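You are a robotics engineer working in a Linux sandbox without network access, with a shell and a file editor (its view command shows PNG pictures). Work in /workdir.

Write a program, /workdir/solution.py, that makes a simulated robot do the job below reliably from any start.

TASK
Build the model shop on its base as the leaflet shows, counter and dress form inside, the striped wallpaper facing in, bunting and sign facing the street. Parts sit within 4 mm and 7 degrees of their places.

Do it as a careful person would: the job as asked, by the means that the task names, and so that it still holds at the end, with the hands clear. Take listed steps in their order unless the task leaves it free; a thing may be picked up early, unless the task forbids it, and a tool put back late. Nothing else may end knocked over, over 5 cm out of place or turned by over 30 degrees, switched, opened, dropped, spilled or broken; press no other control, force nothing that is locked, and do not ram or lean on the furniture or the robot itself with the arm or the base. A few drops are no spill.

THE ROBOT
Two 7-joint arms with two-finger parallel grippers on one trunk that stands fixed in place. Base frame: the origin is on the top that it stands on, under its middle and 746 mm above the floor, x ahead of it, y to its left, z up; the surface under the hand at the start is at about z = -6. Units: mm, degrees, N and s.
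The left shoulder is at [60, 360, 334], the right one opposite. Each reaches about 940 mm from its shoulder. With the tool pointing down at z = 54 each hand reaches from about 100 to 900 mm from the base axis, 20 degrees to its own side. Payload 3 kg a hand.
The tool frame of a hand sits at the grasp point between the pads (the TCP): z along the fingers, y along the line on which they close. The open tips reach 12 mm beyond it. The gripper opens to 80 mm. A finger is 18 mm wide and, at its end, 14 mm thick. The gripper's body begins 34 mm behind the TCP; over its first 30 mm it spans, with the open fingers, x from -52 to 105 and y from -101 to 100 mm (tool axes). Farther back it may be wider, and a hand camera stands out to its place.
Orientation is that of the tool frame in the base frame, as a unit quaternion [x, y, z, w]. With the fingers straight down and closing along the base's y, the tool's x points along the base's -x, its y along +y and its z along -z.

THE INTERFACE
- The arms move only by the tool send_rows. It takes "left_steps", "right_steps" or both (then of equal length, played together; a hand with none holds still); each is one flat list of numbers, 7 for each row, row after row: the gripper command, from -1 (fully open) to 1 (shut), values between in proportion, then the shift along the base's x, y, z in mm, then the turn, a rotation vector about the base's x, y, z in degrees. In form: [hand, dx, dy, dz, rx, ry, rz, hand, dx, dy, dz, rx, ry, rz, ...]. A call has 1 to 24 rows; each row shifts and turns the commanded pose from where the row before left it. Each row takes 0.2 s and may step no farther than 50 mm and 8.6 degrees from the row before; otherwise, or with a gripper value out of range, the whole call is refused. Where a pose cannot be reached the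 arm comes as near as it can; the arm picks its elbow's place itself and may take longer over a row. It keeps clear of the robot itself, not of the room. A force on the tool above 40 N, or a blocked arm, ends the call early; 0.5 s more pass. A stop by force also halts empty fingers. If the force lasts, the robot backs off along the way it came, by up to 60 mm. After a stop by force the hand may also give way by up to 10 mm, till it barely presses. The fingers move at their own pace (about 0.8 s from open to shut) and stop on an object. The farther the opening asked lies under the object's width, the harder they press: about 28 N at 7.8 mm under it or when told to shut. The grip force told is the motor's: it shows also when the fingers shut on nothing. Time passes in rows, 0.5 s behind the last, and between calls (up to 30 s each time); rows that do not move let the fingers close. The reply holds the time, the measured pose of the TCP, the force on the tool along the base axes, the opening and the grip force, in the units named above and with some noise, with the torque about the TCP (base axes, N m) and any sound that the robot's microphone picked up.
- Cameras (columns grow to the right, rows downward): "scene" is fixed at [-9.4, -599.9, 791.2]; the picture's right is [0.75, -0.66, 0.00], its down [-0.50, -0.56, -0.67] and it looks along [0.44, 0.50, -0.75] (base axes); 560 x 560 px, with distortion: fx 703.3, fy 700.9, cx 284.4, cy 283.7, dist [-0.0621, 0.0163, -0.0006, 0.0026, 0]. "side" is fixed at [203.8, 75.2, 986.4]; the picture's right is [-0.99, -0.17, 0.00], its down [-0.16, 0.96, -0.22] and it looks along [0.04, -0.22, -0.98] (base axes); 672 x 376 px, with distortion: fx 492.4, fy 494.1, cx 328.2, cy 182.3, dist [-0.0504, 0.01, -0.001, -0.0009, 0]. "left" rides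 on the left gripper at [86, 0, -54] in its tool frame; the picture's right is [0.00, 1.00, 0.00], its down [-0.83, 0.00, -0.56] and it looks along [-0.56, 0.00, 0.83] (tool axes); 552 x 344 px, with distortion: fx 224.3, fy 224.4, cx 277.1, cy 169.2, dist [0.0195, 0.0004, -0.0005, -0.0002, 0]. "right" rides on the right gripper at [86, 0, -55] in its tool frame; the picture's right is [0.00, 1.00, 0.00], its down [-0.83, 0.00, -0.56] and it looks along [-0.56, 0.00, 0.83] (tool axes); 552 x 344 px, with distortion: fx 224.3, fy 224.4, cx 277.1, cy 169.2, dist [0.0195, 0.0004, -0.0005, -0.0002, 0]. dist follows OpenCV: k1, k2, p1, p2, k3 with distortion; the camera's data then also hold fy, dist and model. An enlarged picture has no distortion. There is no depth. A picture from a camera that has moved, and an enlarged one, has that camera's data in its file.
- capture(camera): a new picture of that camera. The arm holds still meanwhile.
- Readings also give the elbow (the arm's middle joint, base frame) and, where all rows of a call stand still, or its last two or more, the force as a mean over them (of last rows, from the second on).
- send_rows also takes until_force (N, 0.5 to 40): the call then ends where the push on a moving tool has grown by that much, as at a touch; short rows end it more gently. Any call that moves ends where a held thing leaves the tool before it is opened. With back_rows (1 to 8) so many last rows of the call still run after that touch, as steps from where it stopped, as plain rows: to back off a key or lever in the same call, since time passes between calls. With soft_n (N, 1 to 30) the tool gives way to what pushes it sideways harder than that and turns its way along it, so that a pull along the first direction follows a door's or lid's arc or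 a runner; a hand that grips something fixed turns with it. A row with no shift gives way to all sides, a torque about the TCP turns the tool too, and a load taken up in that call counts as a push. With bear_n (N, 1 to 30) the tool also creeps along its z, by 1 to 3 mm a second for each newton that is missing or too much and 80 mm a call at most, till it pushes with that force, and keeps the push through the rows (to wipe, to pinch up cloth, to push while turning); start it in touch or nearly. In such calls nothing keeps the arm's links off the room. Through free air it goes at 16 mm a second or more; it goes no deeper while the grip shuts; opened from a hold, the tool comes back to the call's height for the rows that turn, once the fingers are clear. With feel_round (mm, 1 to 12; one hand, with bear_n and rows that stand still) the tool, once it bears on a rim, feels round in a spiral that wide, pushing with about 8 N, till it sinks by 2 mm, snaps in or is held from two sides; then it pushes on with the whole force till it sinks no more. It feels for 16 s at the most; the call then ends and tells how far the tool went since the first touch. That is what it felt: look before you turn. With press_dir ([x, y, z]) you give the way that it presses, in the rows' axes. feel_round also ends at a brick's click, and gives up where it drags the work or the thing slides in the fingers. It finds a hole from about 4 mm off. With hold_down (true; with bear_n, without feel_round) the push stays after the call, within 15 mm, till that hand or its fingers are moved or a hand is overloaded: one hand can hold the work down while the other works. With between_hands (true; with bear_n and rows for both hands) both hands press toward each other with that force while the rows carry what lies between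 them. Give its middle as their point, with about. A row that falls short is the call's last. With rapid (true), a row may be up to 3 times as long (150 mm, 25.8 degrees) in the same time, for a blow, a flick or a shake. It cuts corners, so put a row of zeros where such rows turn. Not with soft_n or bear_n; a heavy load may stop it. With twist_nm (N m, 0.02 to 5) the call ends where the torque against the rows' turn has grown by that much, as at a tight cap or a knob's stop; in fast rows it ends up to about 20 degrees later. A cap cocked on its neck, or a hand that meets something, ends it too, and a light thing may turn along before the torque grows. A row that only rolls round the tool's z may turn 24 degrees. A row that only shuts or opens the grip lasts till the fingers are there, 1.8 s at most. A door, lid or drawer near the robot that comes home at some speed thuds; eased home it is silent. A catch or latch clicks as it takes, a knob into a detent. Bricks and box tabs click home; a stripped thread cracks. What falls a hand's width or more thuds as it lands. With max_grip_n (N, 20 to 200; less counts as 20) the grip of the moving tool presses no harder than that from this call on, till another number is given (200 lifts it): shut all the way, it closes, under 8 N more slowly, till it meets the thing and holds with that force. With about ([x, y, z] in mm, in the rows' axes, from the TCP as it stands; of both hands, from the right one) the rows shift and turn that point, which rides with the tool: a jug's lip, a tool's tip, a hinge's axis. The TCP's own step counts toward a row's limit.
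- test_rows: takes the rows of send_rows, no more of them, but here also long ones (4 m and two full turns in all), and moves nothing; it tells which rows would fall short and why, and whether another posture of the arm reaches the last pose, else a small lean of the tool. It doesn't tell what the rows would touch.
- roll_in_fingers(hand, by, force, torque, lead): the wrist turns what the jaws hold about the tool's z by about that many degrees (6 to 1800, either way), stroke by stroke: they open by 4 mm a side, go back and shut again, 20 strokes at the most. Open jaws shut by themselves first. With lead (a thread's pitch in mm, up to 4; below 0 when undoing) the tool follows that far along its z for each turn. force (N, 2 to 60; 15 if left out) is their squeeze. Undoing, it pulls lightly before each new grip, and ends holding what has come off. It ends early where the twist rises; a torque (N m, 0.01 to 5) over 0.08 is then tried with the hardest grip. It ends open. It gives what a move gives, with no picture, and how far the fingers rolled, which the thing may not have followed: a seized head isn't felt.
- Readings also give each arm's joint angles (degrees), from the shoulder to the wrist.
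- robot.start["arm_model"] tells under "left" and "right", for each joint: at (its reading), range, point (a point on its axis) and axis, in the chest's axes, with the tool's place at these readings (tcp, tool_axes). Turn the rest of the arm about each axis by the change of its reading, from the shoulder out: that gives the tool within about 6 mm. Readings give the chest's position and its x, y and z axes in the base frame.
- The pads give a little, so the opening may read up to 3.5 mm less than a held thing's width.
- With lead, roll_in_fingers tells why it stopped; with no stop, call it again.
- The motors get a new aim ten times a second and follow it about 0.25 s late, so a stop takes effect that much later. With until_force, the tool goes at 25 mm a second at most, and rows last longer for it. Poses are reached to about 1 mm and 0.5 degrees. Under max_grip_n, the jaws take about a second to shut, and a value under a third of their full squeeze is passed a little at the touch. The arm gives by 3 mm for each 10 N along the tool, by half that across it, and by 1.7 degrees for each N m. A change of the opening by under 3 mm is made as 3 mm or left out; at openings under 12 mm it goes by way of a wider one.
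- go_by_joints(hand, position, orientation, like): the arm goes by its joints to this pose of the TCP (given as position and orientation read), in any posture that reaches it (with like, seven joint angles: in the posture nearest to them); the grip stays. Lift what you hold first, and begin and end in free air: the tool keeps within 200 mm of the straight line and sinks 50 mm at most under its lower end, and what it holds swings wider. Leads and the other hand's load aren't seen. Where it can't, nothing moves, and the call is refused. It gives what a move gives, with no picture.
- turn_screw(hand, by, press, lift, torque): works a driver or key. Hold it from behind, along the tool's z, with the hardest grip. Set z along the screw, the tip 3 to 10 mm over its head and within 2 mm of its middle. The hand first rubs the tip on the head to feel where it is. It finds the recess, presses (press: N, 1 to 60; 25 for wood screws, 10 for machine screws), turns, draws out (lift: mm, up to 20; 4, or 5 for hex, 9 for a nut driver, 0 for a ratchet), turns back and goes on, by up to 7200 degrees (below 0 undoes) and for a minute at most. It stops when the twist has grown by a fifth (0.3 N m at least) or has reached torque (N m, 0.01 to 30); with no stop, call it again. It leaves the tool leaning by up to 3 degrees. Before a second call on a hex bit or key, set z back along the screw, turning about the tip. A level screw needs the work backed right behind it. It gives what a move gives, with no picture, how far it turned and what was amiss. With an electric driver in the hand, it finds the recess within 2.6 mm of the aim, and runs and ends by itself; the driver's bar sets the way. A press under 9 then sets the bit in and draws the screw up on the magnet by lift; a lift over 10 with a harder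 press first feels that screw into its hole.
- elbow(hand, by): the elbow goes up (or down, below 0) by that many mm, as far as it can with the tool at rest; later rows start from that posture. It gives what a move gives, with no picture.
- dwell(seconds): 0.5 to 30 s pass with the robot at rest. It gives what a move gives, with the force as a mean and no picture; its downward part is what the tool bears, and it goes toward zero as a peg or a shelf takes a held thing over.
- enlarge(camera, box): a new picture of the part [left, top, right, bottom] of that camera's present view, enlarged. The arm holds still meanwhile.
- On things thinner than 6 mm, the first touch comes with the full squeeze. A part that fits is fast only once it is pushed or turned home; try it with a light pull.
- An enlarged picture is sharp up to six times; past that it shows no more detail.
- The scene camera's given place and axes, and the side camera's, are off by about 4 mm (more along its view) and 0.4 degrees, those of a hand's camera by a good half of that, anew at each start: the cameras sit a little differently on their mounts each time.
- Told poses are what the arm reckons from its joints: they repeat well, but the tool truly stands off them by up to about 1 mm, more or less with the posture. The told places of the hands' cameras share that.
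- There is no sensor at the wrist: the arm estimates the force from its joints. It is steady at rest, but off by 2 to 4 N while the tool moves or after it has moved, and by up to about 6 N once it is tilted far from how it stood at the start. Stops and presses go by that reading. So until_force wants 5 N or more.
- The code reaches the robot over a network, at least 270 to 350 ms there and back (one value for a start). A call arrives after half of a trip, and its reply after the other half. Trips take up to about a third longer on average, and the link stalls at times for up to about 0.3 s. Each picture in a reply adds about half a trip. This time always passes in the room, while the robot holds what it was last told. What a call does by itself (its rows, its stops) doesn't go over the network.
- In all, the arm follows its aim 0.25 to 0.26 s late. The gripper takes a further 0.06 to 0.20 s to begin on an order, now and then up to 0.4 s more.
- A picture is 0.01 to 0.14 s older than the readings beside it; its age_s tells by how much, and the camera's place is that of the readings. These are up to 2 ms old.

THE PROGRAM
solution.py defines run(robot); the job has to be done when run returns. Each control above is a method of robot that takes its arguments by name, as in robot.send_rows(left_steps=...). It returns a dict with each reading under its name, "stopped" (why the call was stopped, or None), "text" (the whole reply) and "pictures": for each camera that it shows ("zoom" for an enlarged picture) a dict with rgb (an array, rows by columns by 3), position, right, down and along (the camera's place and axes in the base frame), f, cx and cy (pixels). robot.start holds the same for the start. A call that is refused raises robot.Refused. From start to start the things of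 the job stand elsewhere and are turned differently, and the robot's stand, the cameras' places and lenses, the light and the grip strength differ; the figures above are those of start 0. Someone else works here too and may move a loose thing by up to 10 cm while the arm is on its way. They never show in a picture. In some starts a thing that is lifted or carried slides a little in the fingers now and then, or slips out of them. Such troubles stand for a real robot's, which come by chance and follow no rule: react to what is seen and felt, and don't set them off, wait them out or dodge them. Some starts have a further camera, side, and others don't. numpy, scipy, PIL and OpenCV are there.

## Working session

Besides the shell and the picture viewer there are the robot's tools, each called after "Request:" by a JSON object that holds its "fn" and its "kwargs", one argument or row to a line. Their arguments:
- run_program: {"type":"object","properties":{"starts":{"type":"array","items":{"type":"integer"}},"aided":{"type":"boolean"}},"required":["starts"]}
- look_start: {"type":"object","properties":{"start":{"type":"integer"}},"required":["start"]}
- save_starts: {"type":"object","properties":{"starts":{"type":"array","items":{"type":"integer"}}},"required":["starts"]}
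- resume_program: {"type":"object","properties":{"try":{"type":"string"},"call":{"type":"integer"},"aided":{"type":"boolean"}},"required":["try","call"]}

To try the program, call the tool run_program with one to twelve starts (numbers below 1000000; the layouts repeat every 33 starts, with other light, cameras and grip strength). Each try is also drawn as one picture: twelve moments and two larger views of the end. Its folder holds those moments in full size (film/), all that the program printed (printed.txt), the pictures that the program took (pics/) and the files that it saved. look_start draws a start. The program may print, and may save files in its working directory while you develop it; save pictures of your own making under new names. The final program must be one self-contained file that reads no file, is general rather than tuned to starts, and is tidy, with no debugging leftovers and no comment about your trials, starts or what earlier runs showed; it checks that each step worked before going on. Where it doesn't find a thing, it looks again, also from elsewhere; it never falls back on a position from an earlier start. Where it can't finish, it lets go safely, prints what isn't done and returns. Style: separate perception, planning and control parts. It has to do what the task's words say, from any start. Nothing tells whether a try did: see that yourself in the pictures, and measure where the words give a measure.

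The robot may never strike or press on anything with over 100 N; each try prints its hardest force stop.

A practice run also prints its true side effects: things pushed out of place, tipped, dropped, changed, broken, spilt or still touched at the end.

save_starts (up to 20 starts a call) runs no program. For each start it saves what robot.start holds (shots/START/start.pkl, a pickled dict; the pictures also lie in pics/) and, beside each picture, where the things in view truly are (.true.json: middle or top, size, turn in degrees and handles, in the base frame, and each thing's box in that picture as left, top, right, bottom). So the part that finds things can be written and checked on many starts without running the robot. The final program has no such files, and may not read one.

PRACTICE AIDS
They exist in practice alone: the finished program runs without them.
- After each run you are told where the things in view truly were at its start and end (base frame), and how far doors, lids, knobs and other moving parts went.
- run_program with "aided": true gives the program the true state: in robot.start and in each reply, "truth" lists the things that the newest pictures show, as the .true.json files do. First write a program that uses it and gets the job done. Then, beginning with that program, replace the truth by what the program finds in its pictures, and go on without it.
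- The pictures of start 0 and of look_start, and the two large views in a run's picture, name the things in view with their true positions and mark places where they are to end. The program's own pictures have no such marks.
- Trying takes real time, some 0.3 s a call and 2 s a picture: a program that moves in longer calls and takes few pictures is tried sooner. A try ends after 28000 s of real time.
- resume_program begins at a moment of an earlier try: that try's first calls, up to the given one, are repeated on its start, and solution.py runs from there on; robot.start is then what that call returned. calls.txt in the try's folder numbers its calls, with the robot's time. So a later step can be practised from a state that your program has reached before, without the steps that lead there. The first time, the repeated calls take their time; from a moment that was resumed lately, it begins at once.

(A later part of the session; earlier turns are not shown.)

```bash
cd /workdir && cat dev/src/50_plan*
```

```text
# =============================================================================
# Planning: grasps
# =============================================================================

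LEANS = (0, 12, -12, 22, -22, 30, -30, 40, -40, 50, -50, 58, -58)
PICK_SPARE = 14.0
TIGHT_SPARE = 6.0
RELEASE_SPARE = 8.0
EASY = 2.5
PINCH_LEANS = (0, 15, -15, 30, -30, 45, -45, 54, -54, 62, -62)
PINCH_POSES = np.array([[pose(ry=lean) @ pose(z=-PAD_MIDDLE - back) for back in (0, 3.5, 6, 7.8)]
                        for lean in PINCH_LEANS])
MEETING = np.array([370.0, -30.0, 290.0])
STANDOFF = 120.0


@dataclass
class Access:
    """A straight way to a tool pose: the other arm's posture, the own one above, and the shift back up to it."""
    cost: float
    hand: str
    rest: np.ndarray
    above: np.ndarray
    lift: np.ndarray

    @property
    def target(self):
        return shifted(tool_pose(self.hand, self.above), -self.lift)


@dataclass
class Plan:
    """How a part is taken, and perhaps how it gets to a goal. grip is the tool's pose in the part's frame."""
    cost: float
    grip: np.ndarray
    width: float
    pick: Access
    place: Access = None
    goal: Goal = None
    turn: float = 0.0
    spare: float = PICK_SPARE


@dataclass
class Slide:
    """A thing's way over the table, the loose parts that stand in it, and the part by which it is drawn, if any."""
    thing: Thing
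    way: np.ndarray
    blockers: list
    handle: Part = None


def cheapest_first(plans):
    return sorted(plans, key=lambda plan: plan.cost)


def grips(part, lean):
    """(price, tool pose in the part's frame, width) of the ways to take a part from above."""
    tips = 4.3 * np.cos(np.radians(lean)) + 5 * abs(np.sin(np.radians(lean))) + 4.5
    for (x, z, direction, width), side in itertools.product(part.pads, (-90, 90)):
        height = max(z * part.scale, part.entry * part.scale + tips + 2)
        grip = pose(x * part.scale, 0, height) @ tool_frame(direction + side, lean) @ pose(z=-PAD_MIDDLE)
        if tool_gap(part.box(), HAND_BODY, grip) > 4:
            yield (lean / 22) ** 2 + abs(x) / 25 + (width > 30) * 0.5, grip, width * part.scale


def pinches(part):
    """(middle, closing axis, width) of the places, in nominal measures, at which a fallen part may be pinched."""
    shape, (length, width), (x_axis, y_axis, z_axis) = part.shape, part.shape.half, np.eye(3)
    for z in (TAB + 5, shape.top / 2, shape.top - 5) if shape.flat else (-2, 3, shape.top / 2, shape.top - 5):
        yield z * UP, x_axis, 2 * length
        for x in (0, length / 2, -length / 2, length - 5, 5 - length) if length > 15 else (0,):
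            yield np.array([x, 0, z]), y_axis, 2 * width
    yield shape.top / 2 * UP, z_axis, shape.top
    for x in (-length - 3, length + 3) if shape.flat else ():
        yield np.array([x, 0, (shape.top + TAB) / 2]), z_axis, shape.top - TAB


def fallen_grips(part, floor, spare):
    """(price, tool pose in the part's frame, width) of the ways to take a part as it lies."""
    up, found = part.pose[2, :3], []
    for (middle, axis, width), side, aside in itertools.product(pinches(part), (1, -1), (0, 6, -6)):
        if width * part.scale < 77 and abs(axis @ up) < 0.8:
            frame, middle, width = np.eye(4), middle * part.scale, width * part.scale
            down = unit(axis * (axis @ up) - up)
            frame[:3] = np.c_[np.cross(side * axis, down), side * axis, down, middle]
            options = frame @ pose(aside) @ PINCH_POSES
            clear = ((tool_gap(floor, hand_boxes(width, spare), part.pose @ options) > 1.2)
                     & (tool_gap(part.box(), HAND_BODY, options) > 4))
            price = norm(middle - part.box().poses[0, :3, 3]) / 25 + abs(aside) / 2
            found += [(price + (lean / 30) ** 2 + free.argmax() / 2, poses[free.argmax()], width)
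                      for lean, poses, free in zip(PINCH_LEANS, options, clear)
                      if free.any() and apply(inverse(poses[free.argmax()]), middle)[2] < 12]
    return sorted(found, key=first)


def takeovers(part, held, width):
    """The grips from above that a second hand can come to while the first has this grip."""
    giver = hand_boxes(width, RELEASE_SPARE)
    giver = giver.moved(held) + giver.moved(held @ pose(z=-30)) + giver.moved(held @ pose(z=-60))
    for price, grip, width in (option for lean in LEANS[:7] for option in grips(part, lean)):
        taker, way = hand_boxes(width, PICK_SPARE), np.array([grip @ pose(z=-back) for back in (0, 25, 50)])
        gap = min(tool_gap(giver, taker, way).min(), tool_gap(giver, HAND_BODY, way).min() / 3)
        if gap > 3:
            yield price + 6 / gap, grip, width


def presses(part, lean):
    """(price, tool pose in the part's frame, width) of the ways to set the shut finger tips on a part as it lies."""
    shape, fingers, block = part.shape, hand_boxes(0)[:8], part.box().moved(part.pose)
    lengths = shape.half[0] * np.array((0, -0.7, 0.7) if shape.half[0] > 20 else [0])
    heights = shape.top * np.array((0.5, 0.2, 0.85))
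    heights = heights[np.interp(heights, shape.profile[:, 2], shape.profile[:, 0]) > 0.65 * shape.half[0]]
    edges = [(0, 0), (6, 0), (-6, 0), (0, 11), (0, -11)]
    for x, z, heading, edge in itertools.product(lengths, heights, range(0, 360, 30), edges):
        spot = part.at(x, 0, z)[:3, 3]
        tips = tool_frame(part.heading + heading, lean) @ pose(*edge, -9)
        options = np.array([shifted(tips, spot + rise * UP) for rise in range(0, 45, 3)])
        clear = tool_gap(block, fingers, options) > 1
        if clear.any():
            price = (lean / 15) ** 2 + norm(spot - part.middle) / 15 + 2 * any(edge)
            yield price, inverse(part.pose) @ options[clear.argmax()], 0


def view_pose(target, heading, lean, distance):
    """The tool's pose at which its camera looks at the target."""
    frame = tool_frame(heading, lean)
    camera = frame @ pose(*CAMERA_IN_TOOL, ry=-CAMERA_TILT)
    return shifted(frame, target - camera[:3, 3] - distance * camera[:3, 2])


def blindness(tool, foot, clutter):
    """0 where a hand's camera sees a part's foot well; more where it looks along the part, or is hidden."""
    eye = apply(tool, CAMERA_IN_TOOL)
    return 1.5 * (angle_between(eye - foot[:3, 3], foot[:3, 2]) < 24) + 4 * clutter.hide(eye, apply(foot, [16 * UP]), 4)[0]


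class Planner:
    """mishaps lists (hand, tool pose) of the approaches that went wrong, so that others are tried."""

    def __init__(self, world):
        self.world, self.mishaps = world, []

    def view(self, hand, points, wishes, hiders, other_joints, near):
        """The posture that shows the points nearly as one of the wishes (heading, lean, distance) asks, or None."""
        space = Space(hand, self.world.clutter() + self.world.floor(), other_joints, hand_boxes(80))
        best = (np.inf, None)
        changes = itertools.product(np.arange(-45, 46, 22.5), (0, -17, 17, -34), (0, 50, 110, 200))
        changes = sorted((abs(c[0]) / 40 + abs(c[1]) / 15 + c[2] / 70, c) for c in changes)
        for (price, change), wish in itertools.product(changes, wishes):
            T = view_pose(points.mean(0), *np.add(wish, change))
            hidden = hiders.hide(apply(T, CAMERA_IN_TOOL), points).mean()
            price += 6 * hidden
            own_side = hand == "left" or T[1, 3] < 200
            if price + 1 < best[0] and hidden < 0.75 and own_side and tool_gap(space.obstacles, space.bare, T) > 30:
                found = space.best_posture([T], near)
                if found and found[0] + price < best[0]:
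                    best = found[0] + price, found[1]
        return best[1]

    def lift(self, foot):
        """The shift that takes a part from this pose to above everything near it, and away from the arms' feet."""
        height = max(50.0, self.world.table + 115 * self.world.base.scale + 20 - foot[2, 3])
        away = min((foot[:3, 3] - KEEP_OFF[:, :3]) * (1, 1, 0), key=norm)
        slants = norm(away) < 190 and foot[2, 3] < self.world.table + 3
        return height * (UP + 0.4 * slants * unit(away))

    def access(self, hand, poses, tool, lift, clutter, floor, most=np.inf):
        """The best way down to the first of the tool poses, on through them and up again, or None."""
        poses = np.reshape(poses, (-1, 4, 4))
        path = [shifted(poses[0], up) for up in np.linspace(lift, 0, 7)] + list(poses[1:])
        fingers, body = tool[:8], tool[8:]
        corners = body.moved(poses[0]).corners()
        over_strays = (self.world.room_at(corners) < 15) & (corners[:, 2] < self.world.table + 2 * STRAY_HEIGHT)
        if over_strays.any() or keep_off_gap(tool, poses).min() < 0 or tool_gap(floor + clutter, tool, poses).min() < 1.2:
            return None
        clearance = min(tool_gap(clutter, body, np.array(path)).min(), 3 * tool_gap(clutter, fingers, np.array(path)).min())
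        price, best = (max(11 - clearance, 0) / 5) ** 2, None
        price += 3 * sum(side == hand and norm((T - poses[0])[:3, 3]) < 15 and norm(turn_between(T, poses[0])) < 35
                         for side, T in self.mishaps)
        path = [path[0], path[4], *poses] + [shifted(poses[-1], lift)] * (len(poses) > 1)
        for k, rest in enumerate(RESTS[OTHER[hand]]):
            if clearance < 2.5 or price + 0.5 * k + 0.8 > (best.cost if best else most):
                break
            found = Space(hand, clutter + floor, rest, tool).best_posture(path)
            if found and (best is None or found[0] + price + 0.5 * k < best.cost):
                best = Access(found[0] + price + 0.5 * k, hand, rest, found[1], lift)
        return best

    def surroundings(self, part):
        return self.world.clutter([part] + [self.world.things[part.support]] * part.shape.round), self.world.floor()

    def grasp(self, hand, part, foot, grip, tool, around, most=np.inf):
        """The best access to a part whose foot is at this pose, or None."""
        price = 0 if part.shape.flat else blindness(foot @ grip, foot, around[0])
        found = self.access(hand, foot @ grip, tool, self.lift(foot), *around, most - price)
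        return found and replace(found, cost=found.cost + price)

    def plans(self, part, goal):
        """Ways to carry the part to the goal; the best first."""
        around, known, plans = self.surroundings(part), {}, []

        def access(hand, foot, grip, width, spare):
            key = (hand, spare, round(width), *((foot @ grip)[:3].round(2) + 0.0).ravel())
            if key not in known:
                known[key] = self.grasp(hand, part, foot, grip, hand_boxes(width, spare), around)
            return known[key]

        def endings(price, hand, grip, width, pick=None):
            places = {turn: access(hand, goal.pose(turn), grip, width, RELEASE_SPARE) for turn in goal.turns}
            return cheapest_first(Plan(price + place.cost + travel((pick or place).above, place.above) / 400,
                                       grip, width, pick, place, goal, turn) for turn, place in places.items() if place)

        if hold := part.hold:
            from_above = hold.pose[2, 2] < -0.5 and abs(hold.pose[1, 2]) < 0.2
            return endings(0, hold.hand, inverse(hold.pose), hold.width) if from_above else []
        for lean in LEANS if part.tilt < 3 else ():
            for (price, grip, width), hand in itertools.product(grips(part, lean), OTHER):
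                if len(plans) < 3 or cheapest_first(plans)[0].cost > price + 1.5:
                    if pick := access(hand, part.pose, grip, width, PICK_SPARE):
                        plans += endings(price + pick.cost, hand, grip, width, pick)[:1]
        return cheapest_first(plans)

    def reach_cost(self, part, foot, enough, most):
        """How awkward it is to hold the part at this pose; exact only between enough and most."""
        around, spare = self.surroundings(part), PICK_SPARE if foot is part.pose else RELEASE_SPARE
        for lean in LEANS:
            if most > max(enough, (lean / 22) ** 2):
                for (price, grip, width), hand in itertools.product(grips(part, lean), OTHER):
                    found = most > enough and self.grasp(hand, part, foot, grip, hand_boxes(width, spare), around, most - price)
                    most = min(most, price + found.cost) if found else most
        return most

    def hemmed_in(self):
        """The loose parts that would be hard to take up once the shop has grown."""
        world, hemmed = self.world.imagined(), []
        for part, original in zip(world.parts, self.world.parts):
            if part.loose:
                later = Planner(world).reach_cost(part, part.pose, 8, 20)
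                if later > 8 and self.reach_cost(original, original.pose, 0, 20) < later - 2:
                    hemmed.append(original)
            part.pose = world.seated_pose(part)
        return hemmed

    def awkwardness(self, base_pose, most, aside=()):
        """How awkward the seats would be, all told, with the base at this pose and some parts set aside."""
        world = self.world.imagined()
        world.base.pose = base_pose
        steps, total = [], 0.0
        for part, original in zip(world.parts, self.world.parts):
            steps.append((part, None if original in aside else part.pose))
            part.pose = world.seated_pose(part)
        for part, before in reversed(steps):
            if total < most and not part.placed:
                seat, part.pose = part.pose, before
                cost = Planner(world).reach_cost(part, seat, EASY, EASY + min(12, most - total))
                total += max(cost - EASY, 0) * (1.5 if part.berth else 1)
        return total

    def slides(self, thing, moves):
        """For each move (x, y, turn), the way with the fewest loose parts in it, or None."""
        world = self.world
        loose = [part for part in world.parts if part is not thing and part.loose]
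        fixed = world.clutter([thing, *loose, *world.riders(thing)]) + world.boards(thing) + COLUMNS
        room = min(8.0, tool_gap(fixed, thing.box(), thing.pose) - 0.5)
        share, rim = np.linspace(0, 1, 11), thing.shape.rings[-1] * thing.scale
        for x, y, turn in moves:
            options = []
            for gone, turned in ((share, share), (np.minimum(2 * share, 1), np.maximum(2 * share - 1, 0))):
                way = np.array([slid(thing.pose, x * a, y * a, turn * b) for a, b in zip(gone, turned)])
                bare = world.room_at(way[:, None, :3, 3] + rim @ way[:, :3, :3].swapaxes(1, 2)) > 0
                if tool_gap(fixed, thing.box(), way).min() > room and bare.sum(1).min() >= bare[0].sum():
                    gaps = [tool_gap(part.box().moved(part.pose), thing.box(), way) for part in loose]
                    options.append(Slide(thing, way, [part for part, gap in zip(loose, gaps)
                                                      if gap.min() < min(10, gap[0] - 0.5)]))
            yield min(options, key=lambda slide: len(slide.blockers), default=None)

    def base_slide(self):
        """A slide of the base, by a part seated in it, that brings the seats into easy reach; None if it needs none."""
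        world, base = self.world, self.world.base
        handles = [world.things[name] for name in ("counter", "long wall", "roof") if world.things[name].placed]
        best, most = None, self.awkwardness(base.pose, 40) - 1
        if most < 2.5 or not handles:
            return None
        steps = np.arange(-200, 201, 25)
        moves = np.array(list(itertools.product(steps, steps, range(-120, 121, 15))))
        ends = np.array([slid(base.pose, *move) for move in moves])
        elbow_room = (ends @ np.transpose([(-78, -190, 90, 1), (-18, -190, 90, 1), (60, -110, 60, 1),
                                           (-90, 50, 60, 1), (90, 50, 60, 1)]))[:, :3].swapaxes(1, 2)
        crowding = (np.maximum(180 - COLUMNS.distances(elbow_room).min(-1), 0) ** 2
                    + 2 * np.maximum(90 - world.backdrop.distances(elbow_room).min(-1), 0) ** 2).sum(1) / 6000
        effort = norm(moves) / 150 + np.maximum(norm(ends[:, :2, 3] - WORK_MIDDLE) - 150, 0) / 40
        order = np.argsort(crowding + effort)
        order = order[tool_gap(world.boards(base) + world.backdrop + COLUMNS, base.box(), ends[order]) > 3][:500]
        options = [(k, replace(slide, handle=handles[-1]), effort[k] + 0.8 * len(slide.blockers))
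                   for k, slide in zip(order, self.slides(base, moves[order])) if slide]
        tried = []
        for k, slide, price in sorted(options, key=lambda option: crowding[option[0]] + option[2]):
            if len(tried) < 25 and price + 1.5 < most and all(norm(moves[k] - other) > 38 for other in tried):
                tried.append(moves[k])
                cost = price + self.awkwardness(ends[k], most - price, slide.blockers)
                if cost < most - 0.2 and self.pulls(slide):
                    best, most = slide, cost
        return best

    def freeing_slide(self, part):
        """A slide that takes a loose part to where a hand can get round it, or at least out of its corner; or None."""
        if not self.pulls(Slide(part, part.pose[None], [other for other in self.world.parts if other.loose])):
            return None
        rolls = part.shape.round and part.tilt > 3
        ways = sorted(itertools.product((35, 60, 90, 120), range(0, 360, 30)),
                      key=lambda way: way[0] + rolls * abs(wrap(way[1], 180)))
        moves = [apply(pose(rz=part.heading + heading), (length, 0, 0)) for length, heading in ways]
        slides = sorted(filter(None, self.slides(part, moves)), key=lambda slide: len(slide.blockers))
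        for slide in slides:
            world = self.world.imagined()
            for blocker in slide.blockers:
                world.things[blocker.name].pose = None
            moved, planner = world.things[part.name], Planner(world)
            moved.pose = slide.way[-3]
            plans = planner.rescues(moved) if part.tilt > 3 else planner.plans(moved, world.seat(moved))
            if plans and self.pulls(slide):
                return slide
        tall = self.world.clutter([part]) + COLUMNS
        slides.sort(key=lambda slide: -tall.distances(slide.way[-1, :3, 3] + 60 * UP).min())
        return next((slide for slide in slides[:12] if not slide.blockers and self.pulls(slide)), None)

    def pulls(self, slide):
        """Plans that draw a thing along by a handle, or else with the finger tips on its top; the best first."""
        world, part, plans = self.world, slide.handle or slide.thing, []
        riders = [rider for rider in world.riders(slide.thing) if rider is not part]
        around = world.clutter([part, *slide.blockers, *riders]), world.floor()
        way, holds = slide.way @ inverse(slide.way[0]) @ part.pose, grips if slide.handle else presses
        for lean in LEANS:
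            for (price, grip, width), hand in itertools.product(holds(part, lean), OTHER):
                spare = width and PICK_SPARE
                tool = hand_boxes(width, spare)
                if tool_gap(blocks(riders), tool, part.pose @ grip) > 1.2:
                    found = self.access(hand, way @ grip, tool, self.lift(part.pose), *around)
                    plans += [Plan(price + found.cost, grip, width, found, spare=spare)] if found else []
            if len(plans) > 2:
                break
        return cheapest_first(plans)

    def free_spots(self, part, keep_free=Boxes.spanning()):
        """Places on the table, well apart, where the hands have room round the part; the best first."""
        world, chosen = self.world, []
        spots = np.array([(x, y, world.table) for x in range(130, 540, 15) for y in range(-480, 300, 15)])
        shop = Boxes.spanning((-85, 85, -50, 55, 0, 110)).moved(world.base.pose)
        tall = (world.clutter([part]) + COLUMNS + shop).distances(spots + 55 * UP).min(1)
        low = (world.clutter([part]) + world.boards() + ROBOT_FEET + keep_free).distances(spots + 10 * UP).min(1)
        low = np.minimum(low, world.room_at(spots))
        merit = np.minimum(tall, 130) + np.minimum(low, 120) - norm(spots[:, :2] - WORK_MIDDLE) / 6
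        for k in np.argsort(-merit):
            if low[k] > 25 and len(chosen) < 6 and all(norm(spots[k] - other) > 70 for other in chosen):
                chosen.append(spots[k])
        return chosen

    def set_aside(self, part, keep_free=Boxes.spanning()):
        """Ways to stand the part on a free spot; the best first."""
        ways, taken = [], self.world.clutter([part]) + self.world.boards() + ROBOT_FEET + keep_free
        for count, spot in enumerate(self.free_spots(part, keep_free)):
            if count < 2 or not ways:
                foot = pose(*spot, rz=yaw_of(part.pose))
                turns = [turn for turn in range(0, 360, 30) if tool_gap(taken, part.box(), foot @ pose(rz=turn)) > 12]
                ways += self.plans(part, Goal(None, foot, tuple(turns)))[:3]
        return cheapest_first(ways)

    def lay_downs(self, part):
        """Ways to lay a held part on a free spot, tilted as it was taken up; the best first."""
        world, hold, ways = self.world, part.hold, []
        clutter, floor, tool = world.clutter([part]), world.floor(), hand_boxes(hold.width, RELEASE_SPARE)
        for (rank, spot), turn in itertools.product(enumerate(self.free_spots(part)), range(0, 360, 30)):
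            laid = replace(part, pose=pose(rz=turn) @ hold.taken)
            lowest = min(laid.vertices()[:, 2].min(), tool.moved(laid.pose @ inverse(hold.pose)).corners(1.5)[:, 2].min())
            laid.pose = shifted(laid.pose, spot - (*laid.middle[:2], lowest))
            room = tool_gap(clutter + world.boards() + ROBOT_FEET, part.box(), laid.pose)
            if room > 5 and (rank < 2 or not ways):
                found = self.access(hold.hand, laid.pose @ inverse(hold.pose), tool, self.lift(pose(*spot)), clutter, floor)
                ways += [replace(found, cost=found.cost + rank + 40 / room)] if found else []
        return cheapest_first(ways)

    def rescues(self, part):
        """Ways to take up a fallen part, best so that the other hand can take it over; the best first."""
        clutter, floor, plans = self.world.clutter([part]), self.world.floor(), []
        options = [(price + extra, grip, width, spare) for extra, spare in ((0, PICK_SPARE), (2, TIGHT_SPARE))
                   for price, grip, width in fallen_grips(part, floor, spare)]
        for price, grip, width, spare in sorted(options, key=first):
            if plans and price > cheapest_first(plans)[0].cost - 1.5:
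                break
            tool, lift = part.pose @ grip, self.lift(pose(*part.middle[:2], part.corners()[:, 2].min()))
            lift = norm(lift) * unit(lift - tool[:3, 1] * (tool[:3, 1] @ lift))
            ways = [self.access(hand, tool, hand_boxes(width, spare), lift, clutter, floor) for hand in OTHER]
            if any(ways):
                price += min(map(first, takeovers(part, grip, width)), default=8)
                plans += [Plan(price + way.cost, grip, width, way, spare=spare) for way in ways if way]
        return cheapest_first(plans)

    def handovers(self, part):
        """Ways for the other hand to take over a held part, with a grip by which it can be set down."""
        world, hold = self.world, part.hold
        giver, taker, held = hold.hand, OTHER[hold.hand], inverse(hold.pose)
        obstacles = world.clutter([part]) + world.floor()
        giving = Space(giver, obstacles, RESTS[taker][0], hand_boxes(hold.width))
        inward = {"left": unit((0.2, -1, -0.7)), "right": unit((0.2, 1, -0.7))}
        poses = np.tile(pose(*MEETING), (1500, 1, 1))
        poses[:, :3, :3] = Rotation.random(len(poses), 0).as_matrix()
        poses = poses @ inverse(part.box().poses[0])
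        plans = []
        for price, grip, width in sorted(takeovers(part, held, hold.width), key=first)[:12]:
            taking = Space(taker, obstacles, RESTS[giver][0], hand_boxes(width, PICK_SPARE))
            ease = sum(T[:, :3, 2] @ inward[hand] + 0.3 * T[:, 2, 0] for hand, T in ((giver, poses @ held), (taker, poses @ grip)))
            options = []
            for T in [part.pose, *poses[np.argsort(-ease)[:60:4]]]:
                give = giving.best_posture([T @ held, T @ held @ pose(z=-STANDOFF)])
                take = give and taking.best_posture([T @ grip @ pose(z=-STANDOFF), T @ grip])
                if take and Space(taker, obstacles, give[1], taking.bare).gap(take[1]) > 0:
                    options.append(Access(give[0] + take[0] + 2 * (T is not part.pose), taker, give[1], take[1],
                                          -STANDOFF * (T @ grip)[:3, 2]))
            if options:
                access = cheapest_first(options)[0]
                plans.append(Plan(price + access.cost + self.onward_cost(part, Hold(taker, inverse(grip), width)),
                                  grip, width, access))
        return cheapest_first(plans)

    def onward_cost(self, part, hold):
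        """How awkward it would be to seat a part that is held like this."""
        world = self.world.imagined()
        twin = world.things[part.name]
        twin.hold = hold
        for detour, goal in zip((0, 4), world.sockets(twin)):
            if plans := Planner(world).plans(twin, goal):
                return detour + min(plans[0].cost, 5)
        return 10 if part.berth else 5
```

```bash
cd /workdir && cat dev/src/00_head.py dev/src/10_kit.py dev/src/20_world.py
```

```text
"""Builds the model shop on its base, step by step as the leaflet shows.

Sections: geometry, the kit, perception, planning, control, the job.
Lengths are in mm, angles in degrees, poses are 4 x 4 matrices.
"""
import copy
import itertools
from contextlib import suppress
from dataclasses import dataclass, replace
from functools import cache, cached_property

import cv2
import numpy as np
from numpy.linalg import inv as inverse
from scipy import ndimage
from scipy.spatial.transform import Rotation

# =============================================================================
# Geometry
# =============================================================================

UP = np.array([0.0, 0.0, 1.0])


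def pose(x=0.0, y=0.0, z=0.0, rx=0.0, ry=0.0, rz=0.0):
    """Pose from a shift and a rotation vector."""
    T = np.eye(4)
    T[:3, :3] = cv2.Rodrigues(np.radians([rx, ry, rz]))[0]
    T[:3, 3] = x, y, z
    return T


def apply(T, points):
    return np.asarray(points, float) @ T[:3, :3].T + T[:3, 3]


def shifted(T, by):
    out = T.copy()
    out[:3, 3] += by
    return out


def slid(T, x, y, turn):
    """The pose after a shift and a turn on the level."""
    return pose(*(T[:3, 3] + (x, y, 0)), rz=turn) @ shifted(T, -T[:3, 3])


def turn_between(A, B):
    """Rotation vector, in the outer frame, that turns pose A into pose B."""
    return Rotation.from_matrix(B[:3, :3] @ A[:3, :3].T).as_rotvec(degrees=True)


def yaw_of(T):
    return np.degrees(np.arctan2(T[1, 0], T[0, 0]))


def angle_between(a, b):
    return np.degrees(np.arccos(np.clip(unit(a) @ unit(b), -1, 1)))


def norm(v):
    return np.linalg.norm(v, axis=-1)


def unit(v):
    v = np.asarray(v, float)
    return v / np.maximum(norm(v), 1e-9)[..., None]


def dot(a, b):
    return np.einsum("...i,...i->...", a, b)


def first(items):
    return items[0]


def wrap(angle, period=360.0):
    return (angle + period / 2) % period - period / 2


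@dataclass
class Boxes:
    """Blocks, given by the poses of their middles and their half sizes."""
    poses: np.ndarray
    halves: np.ndarray

    @staticmethod
    def spanning(*spans):
        """Blocks from (x0, x1, y0, y1, z0, z1)."""
        ends = np.reshape(spans, (-1, 3, 2)).astype(float)
        poses = np.tile(np.eye(4), (len(ends), 1, 1))
        poses[:, :3, 3] = ends.mean(2)
        return Boxes(poses, np.ptp(ends, axis=2) / 2)

    def __add__(self, other):
        return Boxes(np.concatenate([self.poses, other.poses]), np.concatenate([self.halves, other.halves]))

    def __getitem__(self, chosen):
        return Boxes(self.poses[chosen], self.halves[chosen])

    def moved(self, T):
        return Boxes(T @ self.poses, self.halves)

    def corners(self, spare=0.0):
        offsets = (self.halves[:, None] + spare) * list(itertools.product((-1, 1), repeat=3))
        return (offsets @ self.poses[:, :3, :3].swapaxes(1, 2) + self.poses[:, None, :3, 3]).reshape(-1, 3)

    def local(self, points):
        """Points in the frame of each block: (..., block, 3)."""
        turns, middles = self.poses[:, :3, :3], self.poses[:, :3, 3]
        return np.tensordot(points, turns, (-1, 1)) - np.einsum("bi,bij->bj", middles, turns)

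    def distances(self, points):
        return norm(np.maximum(np.abs(self.local(points)) - self.halves, 0))

    def gaps(self, poses, halves):
        """Least distance from these blocks to each of the given ones; below 0 where they overlap."""
        bound = self.distances(poses[:, :3, 3]) - norm(halves)[:, None]
        theirs, mine = np.nonzero(bound < 40)
        back = self.poses[mine, :3, :3].transpose(0, 2, 1)
        turn = back @ poses[theirs, :3, :3]
        offset = dot(back, (poses[theirs, :3, 3] - self.poses[mine, :3, 3])[:, None])
        own, other = np.broadcast_to(np.eye(3), turn.shape), turn.transpose(0, 2, 1)
        crossed = np.cross(own[:, :, None], other[:, None] + 1e-6).reshape(-1, 9, 3)
        axes = unit(np.concatenate([own, other, crossed], 1))
        apart = (np.abs(dot(axes, offset[:, None])) - dot(np.abs(axes), self.halves[mine, None])
                 - dot(np.abs(axes @ turn), halves[theirs, None]))
        bound[theirs, mine] = np.maximum(bound[theirs, mine], apart.max(1))
        return bound.min(1, initial=1e3)

    def hide(self, eye, points, pad=0.0):
        """Which of the points these blocks, grown by pad, hide from the eye."""
        start, ends, halves = self.local(eye), self.local(points), self.halves + pad
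        with np.errstate(divide="ignore", invalid="ignore"):
            a, b = (-halves - start) / (ends - start), (halves - start) / (ends - start)
        enter, leave = np.minimum(a, b).max(-1), np.maximum(a, b).min(-1)
        return ((enter < leave) & (enter < 1) & (enter > 0)).any(-1)


# =============================================================================
# The kit, at its nominal size
# =============================================================================

TAB = 8.5
HOLE_DEPTH = 9.0
WALL_HEIGHT = 70.0
BASE_HEIGHT = 14.0
RACK_HEIGHT = 14.0


class Shape:
    """A solid of stacked rings: circles (radius, z) or rectangles (half length, half width, z).

    holes are the dark rectangles (x, y, length, width) in its top; hue is that of its paint, in degrees.
    """

    def __init__(self, profile, holes=(), hue=None):
        self.round = len(profile[0]) == 2
        if self.round:
            angles = np.radians(np.arange(0, 360, 15))
            ring = np.c_[np.cos(angles), np.sin(angles)]
            profile = [(r, r, z) for r, z in profile]
        else:
            ring = np.array([(1, 1), (-1, 1), (-1, -1), (1, -1)])
        self.profile, self.holes, self.hue = np.array(profile, float), holes, hue
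        self.rings = np.array([np.c_[ring * (hx, hy), np.full(len(ring), z)] for hx, hy, z in profile])
        self.bottom, self.top = self.profile[[0, -1], 2]
        self.half = self.profile[:, :2].max(0)
        self.flat = self.half[1] < 3


def panel(length, tab_length, height=WALL_HEIGHT):
    tab, half = tab_length / 2, length / 2
    return Shape([(tab, 1.8, 0), (tab, 1.8, TAB), (half, 2, TAB), (half, 2, TAB + height)])


BASE = Shape([(95, 58, -BASE_HEIGHT), (95, 58, 0)], holes=[
    (0, 47, 136, 4), (-73, 22, 4, 30), (73, 22, 4, 30), (-48, -3, 40, 4), (28, -3, 80, 4),
    (-30, 26, 30, 16), (28, 20, 14, 14), (-78, -36, 14, 14), (-18, -36, 14, 14), (78, -38, 14, 14)])
RACK = Shape([(82.5, 105, -RACK_HEIGHT), (82.5, 105, 0)], holes=[
    (0, 90, 136, 4), (0, 45, 80, 4), (-40, 0, 40, 4), (45, 0, 30, 4), (-45, -45, 30, 4), (-35, -90, 50, 4),
    (60, -45, 14, 14), (45, -90, 14, 14)])
ROOF = Shape([(68, 21, 0), (71, 23, 5), (79, 29, 5), (79, 29, 18)], holes=[(-12, -16, 50, 4), (55, 10, 13, 13)])
COUNTER = Shape([(14, 7, 0), (14.9, 7.9, 1), (14.9, 7.9, 27.5), (17, 9, 28.5), (17, 9, 31.5)], hue=172)
CHIMNEY = Shape([(5.5, 5.5, 0), (6.4, 6.4, 1), (6.4, 6.4, 28.5), (8, 8, 29), (8, 8, 32.5)], hue=10)
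STAND = Shape([(5.9, 0), (6.9, 1), (6.9, 18), (2.2, 21), (2.2, 41.5), (1, 43.5)], hue=35)
FORM = Shape([(10, 0), (10, 3), (6.5, 14), (9.5, 25), (3, 29), (3, 33)], hue=290)
POT = Shape([(5.9, 0), (6.9, 1), (6.9, 10), (9.4, 24), (5.5, 24.2), (8.6, 28.5), (2.5, 31.8)], hue=8)
LAMP = Shape([(5.9, 0), (6.9, 1), (6.9, 20.5), (2.6, 26.5), (2.6, 65), (4.9, 65), (7.1, 79), (8.3, 79), (0.6, 85.5)])


@dataclass(eq=False)
class Thing:
    """A thing on the table; its frame lies at its foot, that of a board in its top."""
    name: str
    shape: Shape
    pose: np.ndarray = None
    scale: float = 1.0

    def at(self, x=0.0, y=0.0, z=0.0, yaw=0.0):
        """Pose of a place that is given in this thing's nominal measures."""
        return self.pose @ pose(*np.multiply((x, y, z), self.scale), rz=yaw)

    def box(self):
        (hx, hy), shape = self.shape.half, self.shape
        return Boxes.spanning(self.scale * np.array([-hx, hx, -hy, hy, shape.bottom, shape.top]))

    @property
    def middle(self):
        return apply(self.pose, self.box().poses[0, :3, 3])

    @property
    def tilt(self):
        return angle_between(self.pose[:3, 2], UP)

    @property
    def heading(self):
        """The direction on the table of its length or, where it lies, of its upright."""
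        return yaw_of(self.pose @ pose(ry=-90 * (45 < self.tilt < 135)))

    def corners(self, spare=0.0):
        return self.box().moved(self.pose).corners(spare)

    @property
    def placed(self):
        return False

    def vertices(self):
        return apply(self.pose, self.shape.rings.reshape(-1, 3) * self.scale)


@dataclass
class Hold:
    """How a part is held.

    pose: its pose in the tool frame, which began as first; taken: its pose on the table before it was taken up.
    setbacks: how often it has failed to go home from this hold.
    """
    hand: str
    pose: np.ndarray
    width: float
    taken: np.ndarray = None
    setbacks: int = 0

    def __post_init__(self):
        self.first = self.pose


@dataclass(eq=False)
class Part(Thing):
    """A part of the shop.

    seat: x, y and z of its foot on the thing named in support.
    entry: how deep it goes into that thing, or over it.
    turns: the turns about its upright at which it is seated rightly.
    berth: x, y and z of its foot in the rack, if it has a place there.
    sidestep: how far beside its seat, along y, it comes down past its neighbours.
    pads: (x, z, closing direction, width) of the places where the fingers may take it.
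    printed: the side, along y, on which a panel bears its stripes, bunting or letters.
    carrier: the name of the thing that it stands in now.
    """
    support: str = "base"
    seat: tuple = ()
    entry: float = HOLE_DEPTH
    turns: tuple = (0,)
    berth: tuple = None
    sidestep: float = 0.0
    pads: tuple = ()
    printed: int = 0
    carrier: str = None
    hold: Hold = None

    def __post_init__(self):
        if self.berth and self.pose is None:
            self.carrier = "rack"

    @property
    def placed(self):
        return self.carrier == self.support

    @property
    def loose(self):
        return self.pose is not None and not self.hold and not self.carrier


def kit_parts():
    """The parts in the order of the leaflet's steps."""
    def wall(name, shape, seat, turn, berth, offsets=(0,), z=0.0, **more):
        return Part(name, shape, seat=(*seat, z - TAB), entry=TAB, turns=(turn,), berth=(*berth, -TAB),
                    pads=[(offset, shape.top - 14, 90, 4) for offset in offsets], **more)

    def turned(name, shape, seat, height, width, **more):
        return Part(name, shape, seat=seat, turns=tuple(range(0, 360, 15)),
                    pads=[(0, height, direction, width) for direction in range(0, 180, 15)], **more)

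    return [
        Part("counter", COUNTER, seat=(-30, 26, -HOLE_DEPTH), turns=(0, 180),
             pads=[(0, 26, 90, 18), (0, 26, 0, 34), (10, 26, 90, 18), (-10, 26, 90, 18)]),
        turned("stand", STAND, (28, 20, -HOLE_DEPTH), 18, 14),
        turned("dress form", FORM, (0, 0, 30), 25, 18, support="stand", entry=13.5),
        wall("long wall", panel(150, 136), (0, 47), 0, (0, 90), (0, -25, 25), printed=-1),
        wall("left wall", panel(44, 30), (-73, 22), -90, (-45, -45), (0, -10, 10), sidestep=-4, printed=1),
        wall("right wall", panel(44, 30), (73, 22), 90, (45, 0), (0, -10, 10), sidestep=-4, printed=1),
        wall("window", panel(94, 80), (28, -3), 0, (0, 45), (0, -24, 24), sidestep=-4, printed=-1),
        wall("gate", panel(54, 40), (-48, -3), 0, (-40, 0), (0, -14, 14), sidestep=-5, printed=1),
        Part("roof", ROOF, seat=(0, 22, WALL_HEIGHT - 5), entry=5, pads=[(x, 14, 90, 58) for x in (0, -20, 20)]),
        Part("chimney", CHIMNEY, support="roof", seat=(55, 10, ROOF.top - HOLE_DEPTH), turns=(0, 90, 180, 270),
             pads=[(0, 27, 0, 16), (0, 27, 90, 16)]),
        wall("sign", panel(64, 50, 24), (-12, -16), 0, (-35, -90), (0, -18, 18), ROOF.top, support="roof", printed=-1),
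        turned("lamp", LAMP, (78, -38, -HOLE_DEPTH), 78, 16, berth=(45, -90, -HOLE_DEPTH)),
        turned("left pot", POT, (-78, -36, -HOLE_DEPTH), 23.5, 18),
        turned("middle pot", POT, (-18, -36, -HOLE_DEPTH), 23.5, 18),
    ]

CARD_LEAN = 31.0
NEAREST_LEAFLET = 450.0
CELL = 5
CELLS = np.moveaxis(np.mgrid[0:700:CELL, -750:450:CELL, 0:1][..., 0], 0, -1).astype(float)
ROBOT_FEET = Boxes.spanning((-100, 160, -460, -260, -20, 0), (-100, 160, 260, 460, -20, 0), (-55, 55, -55, 55, -20, 0))
COLUMNS = Boxes.spanning((-100, 115, -415, -305, 0, 400), (-100, 115, 305, 415, 0, 400), (-60, 20, -30, 30, 0, 400))
WALLS = Boxes.spanning((800, 900, -1500, 1500, -50, 1500), (150, 900, 500, 900, -50, 1500),
                       (-1000, 150, 522, 900, -50, 1500), (-1000, -260, -1500, 1500, -50, 1500))
WORK_MIDDLE = np.array([350.0, -150.0])


def at_cells(values, points):
    """Of values for the CELLS, those under the points."""
    rows, columns = np.moveaxis(np.int32((points[..., :2] - CELLS[0, 0, :2]) / CELL + 0.5), -1, 0)
    return values[rows.clip(0, len(values) - 1), columns.clip(0, len(values.T) - 1)]


def backdrop(bands):
    """The leaflets, which lean back from their feet at (x, from y, to y), and the walls beyond."""
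    boxes = WALLS
    for x, low, high in bands:
        boxes += Boxes.spanning((0, 200, low, high, -50, 315)).moved(pose(x, ry=CARD_LEAN))
    return boxes


def blocks(things):
    """Blocks for those of the things whose poses are known."""
    return sum((thing.box().moved(thing.pose) for thing in things if thing.pose is not None), Boxes.spanning())


@dataclass
class Goal:
    """A place for a part: in the frame of its support or, with none, on the bare table."""
    support: Thing
    place: np.ndarray
    turns: tuple
    entry: float = 0.0
    sidestep: float = 0.0

    def pose(self, turn=0.0):
        return (self.support.pose if self.support else np.eye(4)) @ self.place @ pose(rz=turn)


class World:
    """What is known of the table and of the things on it.

    strays: blocks for low things that are not of the kit; suspects: blocks for where a missing thing may be.
    room: the bare table round each of the CELLS.
    """

    def __init__(self):
        self.table = -6.0
        self.backdrop = backdrop([(470, -1500, 1500)])
        self.strays = self.suspects = Boxes.spanning()
        self.room = np.full(CELLS.shape[:2], np.inf)
        self.base, self.rack = Thing("base", BASE), Thing("rack", RACK)
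        self.parts = kit_parts()
        self.things = {thing.name: thing for thing in [self.base, self.rack, *self.parts]}

    @property
    def mapped(self):
        return np.isfinite(self.room[0, 0])

    def set_scale(self, scale):
        for thing in self.things.values():
            thing.scale = scale

    def seat(self, part):
        """Where the part belongs."""
        return Goal(self.things[part.support], pose(*np.multiply(part.seat, part.scale)), part.turns,
                    part.entry * part.scale, part.sidestep)

    def berth(self, part):
        return Goal(self.rack, pose(*np.multiply(part.berth, part.scale)),
                    part.turns if part.shape.round else (0, 180), part.entry * part.scale)

    def sockets(self, part):
        goals = [self.seat(part)] + ([self.berth(part)] if part.berth else [])
        return [goal for goal in goals if goal.support.pose is not None]

    def seated_pose(self, part):
        return self.seat(part).pose(part.turns[0])

    def riders(self, thing):
        """The parts that stand in or on this thing."""
        near = [part for part in self.parts if part.carrier == thing.name]
        return near + [rider for part in near for rider in self.riders(part)]

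    def board_under(self, thing):
        """The base, rack or roof that a thing stands in, or else the thing itself."""
        while isinstance(thing, Part) and thing.carrier and thing.shape is not ROOF:
            thing = self.things[thing.carrier]
        return thing

    def held(self, hand):
        return next((part for part in self.parts if part.hold and part.hold.hand == hand), None)

    def offset(self, rider, thing):
        """A rider's pose in the frame of the thing; until the rack is found, its riders are as they were packed."""
        return self.berth(rider).place if thing.pose is None else inverse(thing.pose) @ rider.pose

    def move(self, thing, T):
        """Give a thing a new pose, and take its riders along."""
        for part in self.riders(thing):
            part.pose = T @ self.offset(part, thing)
        thing.pose = T

    def lodge(self, part, T):
        """Note that a part was seen at this pose: in one of its sockets, or loose."""
        part.carrier = None
        for goal in self.sockets(part):
            home = min(map(goal.pose, goal.turns), key=lambda home: norm(turn_between(home, T)))
            if norm((home - T)[:3, 3]) < 3 and norm(turn_between(home, T)[:3 - part.shape.round]) < 6:
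                part.carrier, T = goal.support.name, goal.pose() if part.shape.round else home
        self.move(part, T)

    def imagined(self):
        """A copy in which things may be moved about."""
        return copy.deepcopy(self, {id(thing.shape): thing.shape for thing in self.things.values()})

    def suspect(self, thing, T):
        """Keep the hands off a place where a thing may stand with its riders."""
        for member in [thing, *self.riders(thing)]:
            self.suspects += member.box().moved(T if member is thing else T @ self.offset(member, thing))

    def boards(self, without=None):
        return blocks(board for board in (self.base, self.rack) if board is not without)

    def blockers(self, thing):
        """What may hide this thing."""
        return blocks(part for part in self.parts if part is not thing) + self.boards(thing).moved(pose(z=-0.5))

    def floor(self):
        """What the finger tips may come close to."""
        return Boxes.spanning((-1000, 1000, -1500, 1500, self.table - 100, self.table)) + ROBOT_FEET + self.boards()

    def clutter(self, without=()):
        return self.backdrop + self.strays + self.suspects + blocks(part for part in self.parts if part not in without)

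    def others(self, thing=None):
        """Blocks for all that is known of the kit, but for this thing and its riders."""
        own = [thing, *self.riders(thing)] if thing else []
        return blocks(other for other in self.things.values() if other not in own)

    def relief(self, thing):
        """For each of the CELLS, the height on which a thing would come to rest there."""
        heights = np.full(CELLS.shape[:2], self.table)
        for corners in self.others(thing).corners().reshape(-1, 8, 3) if isinstance(thing, Part) else ():
            hull = cv2.convexHull(np.int32(np.round((corners - CELLS[0, 0]) / CELL))[:, 1::-1].copy())
            heights = np.maximum(heights, cv2.fillConvexPoly(heights.copy(), hull, corners[:, 2].max()))
        return heights

    def room_at(self, points):
        return at_cells(self.room, points)
```

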